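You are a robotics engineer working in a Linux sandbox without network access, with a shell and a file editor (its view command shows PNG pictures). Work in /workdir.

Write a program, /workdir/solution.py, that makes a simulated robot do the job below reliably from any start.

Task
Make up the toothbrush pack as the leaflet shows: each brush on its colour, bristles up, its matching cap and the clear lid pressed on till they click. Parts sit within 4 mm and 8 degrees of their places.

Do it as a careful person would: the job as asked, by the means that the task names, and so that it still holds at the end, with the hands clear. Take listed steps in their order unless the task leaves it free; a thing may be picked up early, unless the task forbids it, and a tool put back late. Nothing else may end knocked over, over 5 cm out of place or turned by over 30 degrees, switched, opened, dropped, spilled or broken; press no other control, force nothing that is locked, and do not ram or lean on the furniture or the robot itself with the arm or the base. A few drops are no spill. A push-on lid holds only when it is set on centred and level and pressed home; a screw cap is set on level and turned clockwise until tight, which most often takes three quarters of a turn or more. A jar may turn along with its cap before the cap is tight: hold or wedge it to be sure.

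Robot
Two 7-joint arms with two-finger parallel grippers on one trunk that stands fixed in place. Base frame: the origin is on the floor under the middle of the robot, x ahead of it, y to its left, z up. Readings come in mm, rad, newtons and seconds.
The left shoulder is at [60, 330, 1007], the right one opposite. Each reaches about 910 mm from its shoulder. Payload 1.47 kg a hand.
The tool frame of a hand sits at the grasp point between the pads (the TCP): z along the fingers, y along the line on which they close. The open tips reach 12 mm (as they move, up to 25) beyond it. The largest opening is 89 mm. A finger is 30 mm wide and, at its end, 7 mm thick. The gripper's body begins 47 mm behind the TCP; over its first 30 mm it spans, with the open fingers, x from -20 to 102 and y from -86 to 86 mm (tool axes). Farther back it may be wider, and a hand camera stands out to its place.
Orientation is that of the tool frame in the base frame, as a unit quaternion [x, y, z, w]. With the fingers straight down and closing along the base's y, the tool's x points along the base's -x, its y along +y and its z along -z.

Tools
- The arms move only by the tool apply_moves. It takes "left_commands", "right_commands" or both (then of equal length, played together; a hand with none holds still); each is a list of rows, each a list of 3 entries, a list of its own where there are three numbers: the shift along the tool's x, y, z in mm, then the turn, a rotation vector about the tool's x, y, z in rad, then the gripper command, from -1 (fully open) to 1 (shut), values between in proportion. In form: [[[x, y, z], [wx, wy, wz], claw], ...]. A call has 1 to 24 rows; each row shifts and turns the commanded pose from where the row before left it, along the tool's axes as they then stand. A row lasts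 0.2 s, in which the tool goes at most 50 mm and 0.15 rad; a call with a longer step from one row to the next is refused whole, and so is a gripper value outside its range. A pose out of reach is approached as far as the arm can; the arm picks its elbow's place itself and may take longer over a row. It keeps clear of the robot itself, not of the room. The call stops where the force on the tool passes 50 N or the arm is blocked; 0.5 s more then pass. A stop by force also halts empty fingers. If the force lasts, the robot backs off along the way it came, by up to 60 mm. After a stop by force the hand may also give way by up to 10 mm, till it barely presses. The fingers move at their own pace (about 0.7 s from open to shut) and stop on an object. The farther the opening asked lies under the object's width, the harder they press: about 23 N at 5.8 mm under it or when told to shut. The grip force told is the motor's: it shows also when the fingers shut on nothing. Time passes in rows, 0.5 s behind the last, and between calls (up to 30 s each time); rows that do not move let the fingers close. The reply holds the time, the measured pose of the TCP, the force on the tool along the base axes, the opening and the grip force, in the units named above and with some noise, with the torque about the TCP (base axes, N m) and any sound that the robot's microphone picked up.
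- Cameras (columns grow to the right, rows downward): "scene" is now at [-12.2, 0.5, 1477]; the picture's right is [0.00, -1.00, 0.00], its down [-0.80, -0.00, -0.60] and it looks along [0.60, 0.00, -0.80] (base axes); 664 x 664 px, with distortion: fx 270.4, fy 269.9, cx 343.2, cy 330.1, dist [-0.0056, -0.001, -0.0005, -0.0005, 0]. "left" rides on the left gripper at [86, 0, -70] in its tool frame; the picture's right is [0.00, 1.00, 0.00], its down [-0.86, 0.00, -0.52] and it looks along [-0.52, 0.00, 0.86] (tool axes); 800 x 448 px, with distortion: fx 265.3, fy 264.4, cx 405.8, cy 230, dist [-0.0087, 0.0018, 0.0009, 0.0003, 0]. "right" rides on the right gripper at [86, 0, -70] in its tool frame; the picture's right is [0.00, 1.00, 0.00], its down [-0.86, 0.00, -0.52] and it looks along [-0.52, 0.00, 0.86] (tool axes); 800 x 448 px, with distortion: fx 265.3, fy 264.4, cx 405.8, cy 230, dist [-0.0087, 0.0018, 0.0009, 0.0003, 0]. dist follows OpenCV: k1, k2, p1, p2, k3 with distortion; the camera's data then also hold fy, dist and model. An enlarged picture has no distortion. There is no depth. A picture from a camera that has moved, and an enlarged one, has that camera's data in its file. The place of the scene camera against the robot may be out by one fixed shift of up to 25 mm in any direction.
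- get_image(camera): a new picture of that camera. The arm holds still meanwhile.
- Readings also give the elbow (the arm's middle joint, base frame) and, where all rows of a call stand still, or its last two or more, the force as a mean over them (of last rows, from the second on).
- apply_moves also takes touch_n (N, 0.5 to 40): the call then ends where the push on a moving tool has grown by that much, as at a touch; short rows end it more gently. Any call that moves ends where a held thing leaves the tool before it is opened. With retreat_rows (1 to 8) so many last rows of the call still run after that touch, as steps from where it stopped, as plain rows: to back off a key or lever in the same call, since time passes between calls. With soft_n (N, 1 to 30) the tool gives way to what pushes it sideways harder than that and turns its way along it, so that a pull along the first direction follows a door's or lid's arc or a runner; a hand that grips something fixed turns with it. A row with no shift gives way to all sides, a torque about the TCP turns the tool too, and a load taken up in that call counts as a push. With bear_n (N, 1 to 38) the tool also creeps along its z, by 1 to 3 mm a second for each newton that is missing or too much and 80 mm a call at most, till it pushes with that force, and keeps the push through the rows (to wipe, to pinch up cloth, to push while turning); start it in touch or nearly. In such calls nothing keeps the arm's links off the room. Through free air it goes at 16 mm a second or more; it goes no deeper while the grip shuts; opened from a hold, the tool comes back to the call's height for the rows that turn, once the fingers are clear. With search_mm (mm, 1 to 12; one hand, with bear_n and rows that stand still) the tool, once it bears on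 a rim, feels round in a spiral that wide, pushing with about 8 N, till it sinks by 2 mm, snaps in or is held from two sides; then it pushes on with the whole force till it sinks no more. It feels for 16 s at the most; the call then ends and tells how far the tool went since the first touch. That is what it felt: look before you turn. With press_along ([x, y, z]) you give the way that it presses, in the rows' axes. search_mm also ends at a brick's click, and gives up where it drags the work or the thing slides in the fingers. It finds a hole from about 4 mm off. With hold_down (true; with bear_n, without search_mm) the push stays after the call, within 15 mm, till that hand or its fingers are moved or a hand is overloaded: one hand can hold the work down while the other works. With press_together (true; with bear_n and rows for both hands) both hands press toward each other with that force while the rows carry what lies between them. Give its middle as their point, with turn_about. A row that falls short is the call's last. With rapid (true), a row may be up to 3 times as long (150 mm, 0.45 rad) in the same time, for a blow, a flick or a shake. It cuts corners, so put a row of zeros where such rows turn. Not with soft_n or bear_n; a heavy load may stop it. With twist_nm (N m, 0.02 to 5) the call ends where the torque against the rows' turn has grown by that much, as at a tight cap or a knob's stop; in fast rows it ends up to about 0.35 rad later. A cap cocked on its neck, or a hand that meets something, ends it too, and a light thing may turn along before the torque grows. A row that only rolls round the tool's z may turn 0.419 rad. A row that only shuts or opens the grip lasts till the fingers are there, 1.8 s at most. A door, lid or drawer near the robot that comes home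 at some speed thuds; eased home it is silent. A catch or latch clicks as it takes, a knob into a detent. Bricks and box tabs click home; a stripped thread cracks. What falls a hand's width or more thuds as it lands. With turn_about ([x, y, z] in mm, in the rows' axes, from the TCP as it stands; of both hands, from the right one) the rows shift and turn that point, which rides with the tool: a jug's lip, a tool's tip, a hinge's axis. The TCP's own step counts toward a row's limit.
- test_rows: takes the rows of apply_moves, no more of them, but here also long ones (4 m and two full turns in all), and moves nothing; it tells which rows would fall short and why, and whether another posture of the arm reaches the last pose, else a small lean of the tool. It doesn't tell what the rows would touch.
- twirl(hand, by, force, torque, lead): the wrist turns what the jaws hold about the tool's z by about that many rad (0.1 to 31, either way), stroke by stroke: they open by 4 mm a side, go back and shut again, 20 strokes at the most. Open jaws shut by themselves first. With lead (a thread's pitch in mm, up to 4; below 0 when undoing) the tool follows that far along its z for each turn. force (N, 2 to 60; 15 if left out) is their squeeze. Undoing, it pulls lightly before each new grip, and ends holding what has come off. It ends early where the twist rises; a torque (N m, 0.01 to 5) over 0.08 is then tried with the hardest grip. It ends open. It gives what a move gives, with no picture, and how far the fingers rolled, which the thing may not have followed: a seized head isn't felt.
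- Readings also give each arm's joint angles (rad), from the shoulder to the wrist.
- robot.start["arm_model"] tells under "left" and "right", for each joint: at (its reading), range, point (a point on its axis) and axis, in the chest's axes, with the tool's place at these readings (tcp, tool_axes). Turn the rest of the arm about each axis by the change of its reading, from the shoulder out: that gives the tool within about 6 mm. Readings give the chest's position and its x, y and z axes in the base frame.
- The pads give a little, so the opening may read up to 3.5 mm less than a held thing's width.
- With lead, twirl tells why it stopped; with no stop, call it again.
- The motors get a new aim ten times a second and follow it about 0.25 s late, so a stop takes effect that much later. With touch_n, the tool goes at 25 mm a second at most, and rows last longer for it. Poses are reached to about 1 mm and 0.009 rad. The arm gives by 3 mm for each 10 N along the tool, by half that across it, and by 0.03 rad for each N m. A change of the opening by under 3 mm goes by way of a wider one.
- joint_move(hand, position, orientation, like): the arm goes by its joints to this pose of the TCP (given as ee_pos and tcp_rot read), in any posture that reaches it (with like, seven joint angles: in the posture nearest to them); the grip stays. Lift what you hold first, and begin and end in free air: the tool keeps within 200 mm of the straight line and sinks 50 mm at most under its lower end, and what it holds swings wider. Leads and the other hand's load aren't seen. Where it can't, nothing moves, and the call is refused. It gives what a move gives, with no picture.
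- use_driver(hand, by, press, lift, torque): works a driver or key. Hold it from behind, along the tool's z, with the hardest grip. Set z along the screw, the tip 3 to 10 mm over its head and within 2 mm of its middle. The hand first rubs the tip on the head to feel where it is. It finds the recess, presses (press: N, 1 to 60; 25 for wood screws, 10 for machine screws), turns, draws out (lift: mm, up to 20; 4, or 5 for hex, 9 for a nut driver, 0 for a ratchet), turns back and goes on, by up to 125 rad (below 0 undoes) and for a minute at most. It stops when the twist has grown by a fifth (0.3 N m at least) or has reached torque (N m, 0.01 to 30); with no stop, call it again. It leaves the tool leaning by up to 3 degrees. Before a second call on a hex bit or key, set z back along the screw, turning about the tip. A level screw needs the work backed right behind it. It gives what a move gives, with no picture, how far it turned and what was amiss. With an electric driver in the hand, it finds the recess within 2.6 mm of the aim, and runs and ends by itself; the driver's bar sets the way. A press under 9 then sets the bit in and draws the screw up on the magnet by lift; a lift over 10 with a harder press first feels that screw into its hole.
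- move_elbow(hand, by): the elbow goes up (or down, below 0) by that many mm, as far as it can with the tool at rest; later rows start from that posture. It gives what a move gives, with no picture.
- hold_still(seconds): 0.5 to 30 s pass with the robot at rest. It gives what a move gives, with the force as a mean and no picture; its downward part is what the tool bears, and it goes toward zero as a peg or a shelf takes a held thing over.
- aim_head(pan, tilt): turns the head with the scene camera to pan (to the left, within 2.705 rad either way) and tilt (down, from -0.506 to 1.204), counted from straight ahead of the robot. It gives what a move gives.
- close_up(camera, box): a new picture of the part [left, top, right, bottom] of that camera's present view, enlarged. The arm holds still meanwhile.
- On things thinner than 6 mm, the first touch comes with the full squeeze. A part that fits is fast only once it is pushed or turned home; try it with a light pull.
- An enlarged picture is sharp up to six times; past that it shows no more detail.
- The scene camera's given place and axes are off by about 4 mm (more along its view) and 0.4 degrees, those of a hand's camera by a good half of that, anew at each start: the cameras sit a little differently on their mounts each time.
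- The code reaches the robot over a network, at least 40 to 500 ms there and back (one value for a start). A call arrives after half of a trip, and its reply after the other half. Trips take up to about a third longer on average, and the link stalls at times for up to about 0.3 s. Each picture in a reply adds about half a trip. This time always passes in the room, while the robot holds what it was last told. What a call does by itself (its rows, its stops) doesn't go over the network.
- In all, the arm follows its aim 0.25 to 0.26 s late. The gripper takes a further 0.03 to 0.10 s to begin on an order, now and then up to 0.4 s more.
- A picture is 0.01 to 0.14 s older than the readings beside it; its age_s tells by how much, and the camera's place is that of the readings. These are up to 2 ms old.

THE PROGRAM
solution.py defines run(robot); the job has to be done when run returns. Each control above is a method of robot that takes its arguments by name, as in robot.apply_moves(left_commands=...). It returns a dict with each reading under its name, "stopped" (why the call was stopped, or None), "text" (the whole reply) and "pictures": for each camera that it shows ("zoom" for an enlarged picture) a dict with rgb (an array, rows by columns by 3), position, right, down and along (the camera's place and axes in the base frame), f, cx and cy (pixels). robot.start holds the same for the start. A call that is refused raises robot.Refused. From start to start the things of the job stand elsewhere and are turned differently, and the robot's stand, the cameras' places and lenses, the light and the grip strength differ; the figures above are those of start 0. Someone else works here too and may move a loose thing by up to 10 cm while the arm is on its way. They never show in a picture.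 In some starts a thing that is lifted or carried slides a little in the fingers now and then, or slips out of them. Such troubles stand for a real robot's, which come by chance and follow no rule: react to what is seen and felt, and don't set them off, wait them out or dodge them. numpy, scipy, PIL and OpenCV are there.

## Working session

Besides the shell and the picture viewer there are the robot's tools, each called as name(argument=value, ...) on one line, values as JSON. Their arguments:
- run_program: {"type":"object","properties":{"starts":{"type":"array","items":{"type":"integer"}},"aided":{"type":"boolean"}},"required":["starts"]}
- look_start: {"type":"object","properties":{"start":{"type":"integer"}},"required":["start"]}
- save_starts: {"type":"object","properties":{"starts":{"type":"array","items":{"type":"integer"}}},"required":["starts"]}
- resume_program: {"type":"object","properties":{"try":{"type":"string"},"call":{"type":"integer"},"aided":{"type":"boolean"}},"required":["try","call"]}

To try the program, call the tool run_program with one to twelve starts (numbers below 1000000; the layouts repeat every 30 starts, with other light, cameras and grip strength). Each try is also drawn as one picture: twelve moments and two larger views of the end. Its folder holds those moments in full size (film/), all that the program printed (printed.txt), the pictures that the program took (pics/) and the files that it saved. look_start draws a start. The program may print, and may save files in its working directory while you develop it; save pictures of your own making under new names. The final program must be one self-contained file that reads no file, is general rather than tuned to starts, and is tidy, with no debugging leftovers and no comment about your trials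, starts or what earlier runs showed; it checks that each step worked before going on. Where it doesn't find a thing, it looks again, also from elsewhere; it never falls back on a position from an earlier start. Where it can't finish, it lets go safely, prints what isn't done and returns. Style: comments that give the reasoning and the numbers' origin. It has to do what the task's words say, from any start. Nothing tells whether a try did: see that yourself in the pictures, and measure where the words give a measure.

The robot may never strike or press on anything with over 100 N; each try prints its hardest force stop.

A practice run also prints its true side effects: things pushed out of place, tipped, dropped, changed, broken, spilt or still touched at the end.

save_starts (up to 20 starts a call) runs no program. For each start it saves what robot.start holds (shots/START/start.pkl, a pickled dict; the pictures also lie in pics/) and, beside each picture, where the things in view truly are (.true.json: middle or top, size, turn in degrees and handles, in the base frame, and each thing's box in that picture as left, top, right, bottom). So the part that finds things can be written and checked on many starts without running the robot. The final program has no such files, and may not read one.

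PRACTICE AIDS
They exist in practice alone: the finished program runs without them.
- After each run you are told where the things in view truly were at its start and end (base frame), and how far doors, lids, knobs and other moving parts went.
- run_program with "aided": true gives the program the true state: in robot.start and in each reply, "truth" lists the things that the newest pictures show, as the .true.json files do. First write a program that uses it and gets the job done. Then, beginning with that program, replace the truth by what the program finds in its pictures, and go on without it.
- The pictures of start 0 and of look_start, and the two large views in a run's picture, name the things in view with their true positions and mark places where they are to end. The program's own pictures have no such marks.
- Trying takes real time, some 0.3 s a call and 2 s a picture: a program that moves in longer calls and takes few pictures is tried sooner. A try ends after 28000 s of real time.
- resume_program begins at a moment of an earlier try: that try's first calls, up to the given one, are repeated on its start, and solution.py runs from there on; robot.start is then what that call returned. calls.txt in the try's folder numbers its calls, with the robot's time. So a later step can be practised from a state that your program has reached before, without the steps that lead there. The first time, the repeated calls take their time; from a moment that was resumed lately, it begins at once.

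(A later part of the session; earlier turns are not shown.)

```bash
cd /workdir && cat dev/f_job.py
```

```text
# ---------------------------------------------------------------- the job

BASE, HANDLE = Base(), Handle()
WORK_X = 640.0                     # here both arms reach all of the pack with upright fingers
WORK_YAW = -np.pi / 2              # the heads point to the right, the side of the caps
# Where a hand looks for things, as (x, y toward its own side): each picture covers the table
# from 150 mm inward of that point to 400 mm outward, but for two corners behind the fingers.
LOOKOUTS = [(695, 115), (720, 340), (680, -70), (600, 200), (780, 200)]
LEVEL = [10, 10, 0.2, 0.001, 0.001, 0.1]     # spreads for a thing that lies level at a known height


class Job:
    def __init__(self, robot):
        self.left, self.right = self.hands = Hand(robot, "left"), Hand(robot, "right")
        self.table, self.felt = TABLE, False
        self.base = self.work = None   # the base's pose, and where it is worked on
        self.laid = set()              # the colours that lay right at the last look
        self.capped = set()            # the colours whose cap has clicked
        self.last = {}                 # where parts were last let go, by name
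        self.lid_home = None           # the tool's pose at the lid's first place, once it has left it
        self.lid_tries = 0
        self.closed = False

    @property
    def clear(self):
        """Finger tips at this height pass over everything: the lid's handle is 54 mm high."""
        return self.table + 75

    def use(self, hand):
        """Gets the other hand out of this one's way."""
        for other in self.hands:
            if other is not hand and not other.parked:
                other.park(self.clear)
        return hand

    # ------------------------------------------------------------ finding things

    def view_from(self, hand, tool, points=None):
        hand.travel(tool.shifted(Z * max(0.0, self.clear - tool(TIP * Z)[2])), self.clear)
        return hand.look(points)

    def survey(self, hand, x, y):
        hand.opening = OPEN
        target = np.array([x, hand.sign * y, self.table])
        hand.overview = self.view_from(hand, hand.viewpoint(target, 340, -hand.sign * np.pi / 2))

    def guesses(self, hand, shape):
        """Rough poses, the likeliest first; it looks anew, and from elsewhere, as they run out."""
        if shape.name in self.last:
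            yield self.last.pop(shape.name)
        doubtful = []
        for lookout in [None] + LOOKOUTS:
            if lookout:
                self.survey(hand, *lookout)
            for pose, score in spot(shape, [hand.overview], self.table):
                if score > 0.75:
                    yield pose
                elif lookout:
                    doubtful.append((score, pose))
        for _, pose in sorted(doubtful, key=lambda find: -find[0])[:4]:
            yield pose

    def locate(self, hand, shape, measure):
        for guess in self.guesses(hand, shape):
            try:
                pose = measure(hand, shape, guess)
            except OutOfReach:
                continue
            if pose:
                return pose
        raise Trouble(f"the {shape.name} is nowhere to be seen")

    def stereo(self, hand, shape, pose, distance, heading, pitch, spreads):
        """Measures a thing from above and then at a slant, which tells its height."""
        views = []
        for lean in (0.0, 0.5):
            views.append(self.view_from(hand, hand.viewpoint(pose.p, distance, heading, pitch, lean), pose(shape.extent)))
            pose, share = fit(shape, pose, views, spreads, 10)
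            if share < 0.3:
                return None
        return pose

    def measure_base(self, hand, shape, pose):
        """From straight above. The picture is kept: it shows the brushes too."""
        heading = pose.yaw + (np.pi if hand is self.right else 0)
        if not hand.can_face(pose.p, heading):
            heading += np.pi
        hand.opening = 40          # the fingers then hide neither the rim nor the brushes' ribs
        tool = hand.viewpoint(pose.p + 12 * turn(heading * Z) @ X, 255, heading)
        self.pack_view = self.view_from(hand, tool, pose(shape.extent))
        sure = self.felt and hand.mount is not None
        start = Pose.flat([*pose.p[:2], self.table + Base.FLOOR], pose.yaw)
        pose, share = fit(shape, start, [self.pack_view], LEVEL if sure else np.add(LEVEL, [0, 0, 10, 0, 0, 0]), 12)
        return Pose.flat(pose.p, pose.yaw) if share > 0.35 else None

    def measure_brush(self, hand, shape, pose):
        hand.opening = 30
        return self.stereo(hand, shape, pose, 220, pose.yaw, LOOK_DOWN, [10, 10, 10, 0.002, 0.05, 0.1])

    def measure_cap(self, hand, shape, pose):
        hand.opening = 36
        if np.sin(pose.yaw) > 0:
            pose = pose.nudged([0, 0, 0, 0, 0, np.pi])
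        return self.stereo(hand, shape, pose, 180, pose.yaw + np.pi, 0.0, [10, 10, 5, 0.002, 0.002, 0.2])

    def measure_lid(self, hand, shape, pose):
        """From straight above, where an error in its height doesn't shift its middle."""
        hand.opening = 50
        pose = min(pose, pose.nudged([0, 0, 0, 0, 0, np.pi]),
                   key=lambda p: abs(hand.twist(fingers_down(p.p, p.yaw)) - 0.3))
        for _ in range(2):
            view = self.view_from(hand, hand.viewpoint(pose.p, 170, pose.yaw), pose(shape.extent))
            guess, (pose, share) = pose, fit(shape, pose, [view], [10, 10, 5, 0.002, 0.002, 0.2], 10)
            if share < 0.5:
                return None
            if np.linalg.norm((pose.p - guess.p)[:2]) < 6:
                break
        return pose

    # ------------------------------------------------------------ gripping and letting go

    def pick(self, hand, shape, pose, tool, opening, width):
        """Grips the part with the tool there. Gives the part's pose in the tool frame."""
        tool = hand.leaning(tool, tool(TIP * Z))
        hand.opening = opening
        hand.travel(tool.shifted(22 * Z), self.clear - 10)
        # A finger that lands on the part stops 13 mm short; less is the surface beside it.
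        if hand.touch(tool, 3, 4) > 8:
            raise Trouble(f"a finger landed on something at the {shape.name}")
        hand.open_to(0)
        if abs(hand.gap - width) > 2.6:
            raise Trouble(f"the fingers shut to {hand.gap:.1f} mm at the {shape.name}")
        hand.source, hand.width = hand.pose, hand.gap
        return squared(hand.pose.inv() @ pose)

    def let_go(self, hand):
        """Opens only so far that the fingers leave the neighbours alone, and rises."""
        hand.source = None
        hand.open_to(hand.gap + 5.5)
        hand.move(hand.pose.shifted(30 * Z), step=15)

    def put_back(self, hand):
        hand.travel(hand.source.shifted(20 * Z), hand.source(TIP * Z)[2] + 50, step=30)
        hand.touch(hand.source.shifted(-5 * Z))
        self.let_go(hand)

    # ------------------------------------------------------------ the base

    def find_base(self, hand):
        self.last[BASE.name] = self.base
        self.base = self.locate(self.use(hand), BASE, self.measure_base)

    def first_look(self):
        for hand in self.hands:
            self.survey(hand, *LOOKOUTS[0])
        views = [hand.overview for hand in self.hands]
        finds = spot(BASE, views, self.table)
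        self.use(self.left)
        self.base = finds[0][0] if finds else self.locate(self.left, BASE, self.measure_base)
        self.work = Pose.flat([WORK_X, between_trays(views, WORK_X, self.base.p[1], self.table), 0], WORK_YAW)

    def at_work_place(self):
        """The trays leave 50 mm at each end, and a cap needs 35 mm before the heads."""
        off = self.work.inv() @ self.base
        return -25 < off.p[0] < 12 and abs(off.p[1]) < 20 and abs(off.yaw) < 0.12

    def slide_base(self):
        """Pinches the rim and slides the base to the middle of the free table, then turns it there."""
        start = self.base
        shift, swing = (self.work.p - start.p) * (X + Y), wrap(self.work.yaw - start.yaw)
        track = [start.shifted(t * shift) for t in np.linspace(0, 1, 2 + int(np.linalg.norm(shift) / 5))]
        track += [Pose.flat(track[-1].p, start.yaw + t * swing) for t in np.linspace(0, 1, 2 + int(abs(swing) / 0.05))[1:]]
        plans = []
        # Beside a brush's handle there is no room for a finger, beside its neck there is.
        places = Base.BARE_X[1:] if self.laid else Base.BARE_X
        for hand, x, side, heading, pitch in product(self.hands, places, (-1, 1), (0, np.pi), (0, 0.15, -0.15)):
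            pinch = fingers_down(np.array([x, side * (Base.HALF[1] - 1.5), FINGER_HALF * abs(pitch)]), heading, pitch)
            tools = list(takewhile(lambda tool: hand.reaches(tool) and tool(CAMERA + 30 * X)[0] < FAR,
                                   (pose @ pinch for pose in track)))
            if tools:
                plans.append(((len(tools), -abs(pitch), -max(map(hand.stretch, tools))), hand, tools))
        if not plans:
            raise Trouble("no hand reaches the base's rim")
        _, hand, tools = max(plans, key=lambda plan: plan[0])
        self.use(hand).opening = 11 if self.laid else 24
        hand.travel(tools[0].shifted(25 * Z), self.clear)
        short = hand.touch(tools[0].shifted(-8 * Z), 2, 3)
        if short > 16:
            raise Trouble("a finger landed on something at the base's rim")
        lift = (short - 8 + 0.8) * Z        # the inner finger has felt the floor
        hand.move(tools[0].shifted(lift))
        hand.open_to(0)
        why = hand.send([tool.shifted(lift) for tool in tools], touch_n=15)
        self.base = hand.pose @ tools[0].inv() @ start
        hand.open_to(11)
        hand.move(hand.pose.shifted(40 * Z), step=15)
        if why:
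            raise Trouble(f"the base got stuck: {why}")

    def feel_floor(self):
        hand = self.use(self.left)
        tool = fingers_down(self.base([Base.BARE_X[0], 0, 0]), self.base.yaw)
        hand.opening = 0
        hand.travel(tool.shifted(12 * Z), self.clear)
        if not 1 < hand.touch(tool.shifted(-12 * Z), 1.5, 1.5) < 23:
            raise Trouble("the base's floor was not felt where it was seen")
        self.table, self.felt = hand.tips[2] - Base.FLOOR, True

    def calibrate_camera(self, hand):
        """The parts fit to about 1 mm, and the camera's place is told to 2 or 3."""
        base = Pose.flat([*self.base.p[:2], self.table + Base.FLOOR], self.base.yaw)
        patches = base(corners((45, 76, 0)) + Base.PATCH_X * X)
        self.use(hand).opening = OPEN
        views = [self.view_from(hand, hand.viewpoint(patches.mean(0), distance, hand.sign * (swing - np.pi / 2), pitch), patches)
                 for distance, swing, pitch in ((300, 0, 0.3), (220, -1.2, -0.1), (220, 1.3, 0.1), (175, 0, 0.3))]
        mount, base, misses = calibrate(BASE, base, views)
        if max(misses) > 0.4:
            raise Trouble("the pictures of the base don't agree with each other")
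        hand.mount, self.base = mount, Pose.flat(base.p, base.yaw)

    # ------------------------------------------------------------ the brushes

    def seat(self, colour):
        """A brush's place: 1.5 mm back from the middle, where its tail is 1 mm off the end wall."""
        return self.base @ Pose([-1.5, Base.LANES[colour], Base.SEAT + Brush.HALF[2]])

    def inspect(self, hand):
        """Measures the base and sees which brushes lie right and which still show their bristles."""
        self.find_base(hand)
        self.laid = set()
        for colour in Base.LANES:
            brush, seat = Brush(colour), self.seat(colour)
            if colour in self.capped:      # the cap's weight tips it over the front clip by 6 degrees
                seat = seat.nudged([0, 0, 0.7, 0, 0.1, 0])
            pose, share = fit(brush, seat, [self.pack_view], [4, 3, 0.3, 0.002, 0.02, 0.04], 6)
            ribs, tufts = (find_mark(self.pack_view, pose, mark, 2)[1] > LIKE for mark in Brush.marks)
            off = seat.inv() @ pose
            if ribs and tufts:
                self.capped.discard(colour)
            # Its clips leave it 1 mm to each side; the task allows 4 mm along.
            if ribs and abs(off.p[0]) < 2.3 and abs(off.p[1]) < 1.8 and abs(off.yaw) < 0.035:
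                self.laid.add(colour)
            elif share > 0.2:
                self.last[brush.name] = pose

    def lay_brush(self, colour):
        hand, brush = self.use(self.left), Brush(colour)
        pose = self.locate(hand, brush, self.measure_brush)
        # Between the two rows of clips, and deep enough to keep it should it slide.
        tips = pose([-22, 0, -8.5])
        tips[2] = max(tips[2], self.table + 2.5)
        crowded = (abs(self.base.inv()(tips)) < Base.HALF + 20)[:2].all()
        held = self.pick(hand, brush, pose, fingers_down(tips, pose.yaw, 0.1), 20 if crowded else 30, 2 * Brush.HALF[1])
        # It is carried low, 10 mm over the other brushes' bristles, so that a slip does no harm.
        hand.travel(self.seat(colour).shifted(16 * Z) @ held.inv(), self.table + 41, step=30)
        view = hand.look(self.base(BASE.extent))
        self.track_base(view)
        seen, share = fit(brush, hand.pose @ held, [view], [5, 0.3, 5, 0.002, 0.1, 0.005], 10)
        if share < 0.3:
            raise Trouble(f"the {brush.name} is not seen between the fingers")
        shift, angle = (hand.pose @ held).distance(seen)
        if shift > 1.2 or angle > 0.025:
            held = squared(hand.pose.inv() @ seen)
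        tool = self.seat(colour) @ held.inv()
        hand.move(tool.shifted(14 * Z), step=15)
        hand.move(tool.shifted(9 * Z), step=5)
        # On top of the clips it would stop 7 mm high.
        if hand.touch(tool.shifted(-4 * Z), 1.5, 2) > 4 + 4:
            raise Trouble(f"the {brush.name} did not go into its clips")
        self.let_go(hand)

    def track_base(self, view):
        pose, share = fit(BASE, self.base, [view], LEVEL, 8)
        if share < 0.3:
            raise Trouble("the base is no longer where it was")
        self.base = Pose.flat(pose.p, pose.yaw)

    # ------------------------------------------------------------ the caps

    def hold_brush(self, colour):
        """Shut fingers press the handle between its clips, which holds the base too. They lean
        away from the other hand, so that their lower corner bears 14 mm behind their middle."""
        hand, pitch = self.left, 0.3
        tips = self.seat(colour)([Base.BARE_X[0], 0, Brush.HALF[2] + FINGER_HALF * np.sin(pitch)])
        hand.opening = 0
        hand.travel(fingers_down(tips + 15 * Z, self.base.yaw + np.pi, -pitch), self.clear)
        hand.move(fingers_down(tips + 4 * Z, self.base.yaw + np.pi, -pitch), step=10)
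        hand.send([hand.pose] * 6, bear_n=10, hold_down=True, press_along=(-hand.pose.R[2]).tolist())
        if abs(hand.tips[2] - tips[2]) > 3:
            raise Trouble(f"the {colour} brush was not felt in its place")

    def fit_cap(self, colour):
        hand, cap, brush = self.use(self.right), Cap(colour), Brush(colour)
        pose = self.locate(hand, cap, self.measure_cap)
        self.hold_brush(colour)
        # Gripped high and toward the closed end, the fingers stay clear of the neighbours.
        held = self.pick(hand, cap, pose, fingers_down(pose([6, 0, -3.5]), pose.yaw + np.pi, 0.2), 36, 2 * Cap.HALF[1] + 0.5)
        # Home, its 2 mm end wall meets the head, and it is centred on head and bristles.
        home = Pose([Brush.HALF[0] + 2 - Cap.HALF[0], 0, 3.4])
        before = 2 * Cap.HALF[0] - 2       # so far out, its mouth is at the head's tip
        hand.travel(self.seat(colour) @ home.shifted([before + 12, 0, 4]) @ held.inv(), self.table + 38, step=30)
        view = hand.look(self.base(corners((60, 76, 0)) + 85 * X))
        self.track_base(view)
        head, _ = fit(brush, self.seat(colour), [view], [3, 1, 0.1, 0.002, 0.002, 0.015], 4)
        if find_mark(view, head, Brush.TUFTS, 1)[1] < LIKE:
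            raise Trouble(f"the {brush.name}'s bristles are not seen")
        view = hand.look((hand.pose @ held)(cap.extent))
        seen, share = fit(cap, hand.pose @ held, [view], [5, 0.3, 5, 0.002, 0.1, 0.005], 6)
        # The head has 1.2 mm of room in the cap each way; where it is blocked, it tries beside.
        clicks = hand.clicks
        for dy, dz in ((0, 0), (0, 1.3), (0, -1.3), (1.2, 0), (-1.2, 0)):
            def tool(out):
                return head @ home.shifted([out, dy, dz]) @ held.inv()
            hand.move(tool(before + 8), step=10)
            hand.move(tool(before + 3), step=5)
            short = hand.touch(tool(before - 8), 3, 2)
            if short < 2:
                short = hand.touch(tool(-3), 4, 3)
                if hand.clicks == clicks:
                    hand.touch(tool(-8), 6, 1.5)
            if hand.clicks > clicks:
                self.capped.add(colour)
                self.let_go(hand)
                self.left.move(self.left.pose.shifted(30 * Z), step=10)
                return
        hand.move(tool(before + 10), step=10)
        raise Trouble(f"the {cap.name} did not go on")

    # ------------------------------------------------------------ the lid

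    def fit_lid(self):
        hand = self.use(self.right)
        pose = self.locate(hand, HANDLE, self.measure_lid)
        held = self.pick(hand, HANDLE, pose, fingers_down(pose([0, 0, -13]), pose.yaw), 44, 2 * Handle.HALF[1])
        hand.source = self.lid_home = self.lid_home or hand.source
        # The lid's edge passes 15 mm over the tipped-up brush tails.
        carry = self.table + Base.FLOOR + 45 + Handle.TOP - 13
        # Nothing can be measured well through the lid, so it waits aside while the other hand looks.
        hand.travel(self.lid_home.shifted((carry - self.lid_home(TIP * Z)[2]) * Z), carry, step=25)
        hand.parked = True
        self.inspect(self.left)
        self.left.park(self.clear)
        if self.missing() != ["the lid"] or not self.at_work_place():
            self.put_back(hand)
            self.lid_home = None
            return
        # It fits inside the rim with 1 mm to spare. A new try goes a little beside the last.
        dx, dy = ((0, 0), (0, 0), (0.9, 0), (-0.9, 0), (0, 0.8), (0, -0.8))[self.lid_tries % 6]
        self.lid_tries += 1
        place = self.base @ Pose.flat([dx, dy, Handle.TOP], np.pi)
        tool = place @ held.inv()
        hand.travel(tool.shifted(42 * Z), carry, step=25)
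        hand.move(tool.shifted(34 * Z), step=5)
        if hand.touch(tool.shifted(12 * Z), 1.5, 3) < 1:
            hand.touch(tool.shifted(-3 * Z), 1.5, 1.5)
        self.last[HANDLE.name] = place
        self.let_go(hand)
        self.press_lid(place)

    def press_lid(self, place):
        """With shut fingers on the handle's top, so that it is free to settle into the rim."""
        hand, tool = self.right, fingers_down(place.p, place.yaw)
        hand.opening = 0
        hand.move(tool.shifted(22 * Z), step=15)
        hand.open_to(0)
        clicks = hand.clicks
        # At most it stands on the rim; any higher and it is on the parts, which must not be crushed.
        if 3 < hand.touch(tool.shifted(-4 * Z), 1.5, 2) < 4 + Base.RIM + 2:
            for force in (18, 28):         # it clicks at 8 to 16 N
                if hand.clicks == clicks:
                    hand.touch(tool.shifted(-35 * Z), force, 2)
        height = hand.tips[2] - place.p[2]
        hand.move(hand.pose.shifted(40 * Z), step=10)
        if hand.clicks == clicks:
            raise Trouble(f"the lid did not click; it stood {height:.1f} mm high")
        self.closed = True

    # ------------------------------------------------------------ the whole

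    def missing(self):
        return ([f"the {colour} brush" for colour in Base.LANES if colour not in self.laid]
                + [f"the {colour} cap" for colour in Base.LANES if colour not in self.capped]
                + ["the lid"] * (not self.closed))

    def advance(self):
        """Looks at the pack and does the first thing that is still to do, in the leaflet's order."""
        if self.work is None:
            return self.first_look()
        if self.lid_home:                  # the lid is about and may be in the way
            return self.fit_lid()
        self.inspect(self.right if self.left.parked and not self.right.parked else self.left)
        if not self.at_work_place():
            return self.slide_base()
        if not self.felt:
            self.feel_floor()
        for hand in self.hands[::-1]:
            if hand.mount is None:
                return self.calibrate_camera(hand)
        for colour in Base.LANES:
            if colour not in self.laid:
                return self.lay_brush(colour)
        for colour in Base.LANES:
            if colour not in self.capped:
                return self.fit_cap(colour)
        return self.fit_lid()

    def recover(self):
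        """Puts back what is still held, and takes both hands away."""
        for hand in self.hands[::-1]:
            if hand.source and hand.gap > 6:
                self.put_back(hand)
            hand.source = None
            if not hand.parked:
                hand.park(self.clear)


def run(robot):
    job = Job(robot)
    for hand in job.hands:
        hand.park()
    troubles = 0
    for _ in range(45):                    # the job takes 14 steps when all goes well
        try:
            job.advance()
        except (Trouble, robot.Refused) as trouble:
            print(f"Trouble: {trouble}")
            troubles += 1
            job.recover()
        if job.closed or troubles > MAX_TROUBLES:
            break
    job.recover()
    print("The pack is made up." if job.closed else "Not done: " + ", ".join(job.missing()))


MAX_TROUBLES = 4
```

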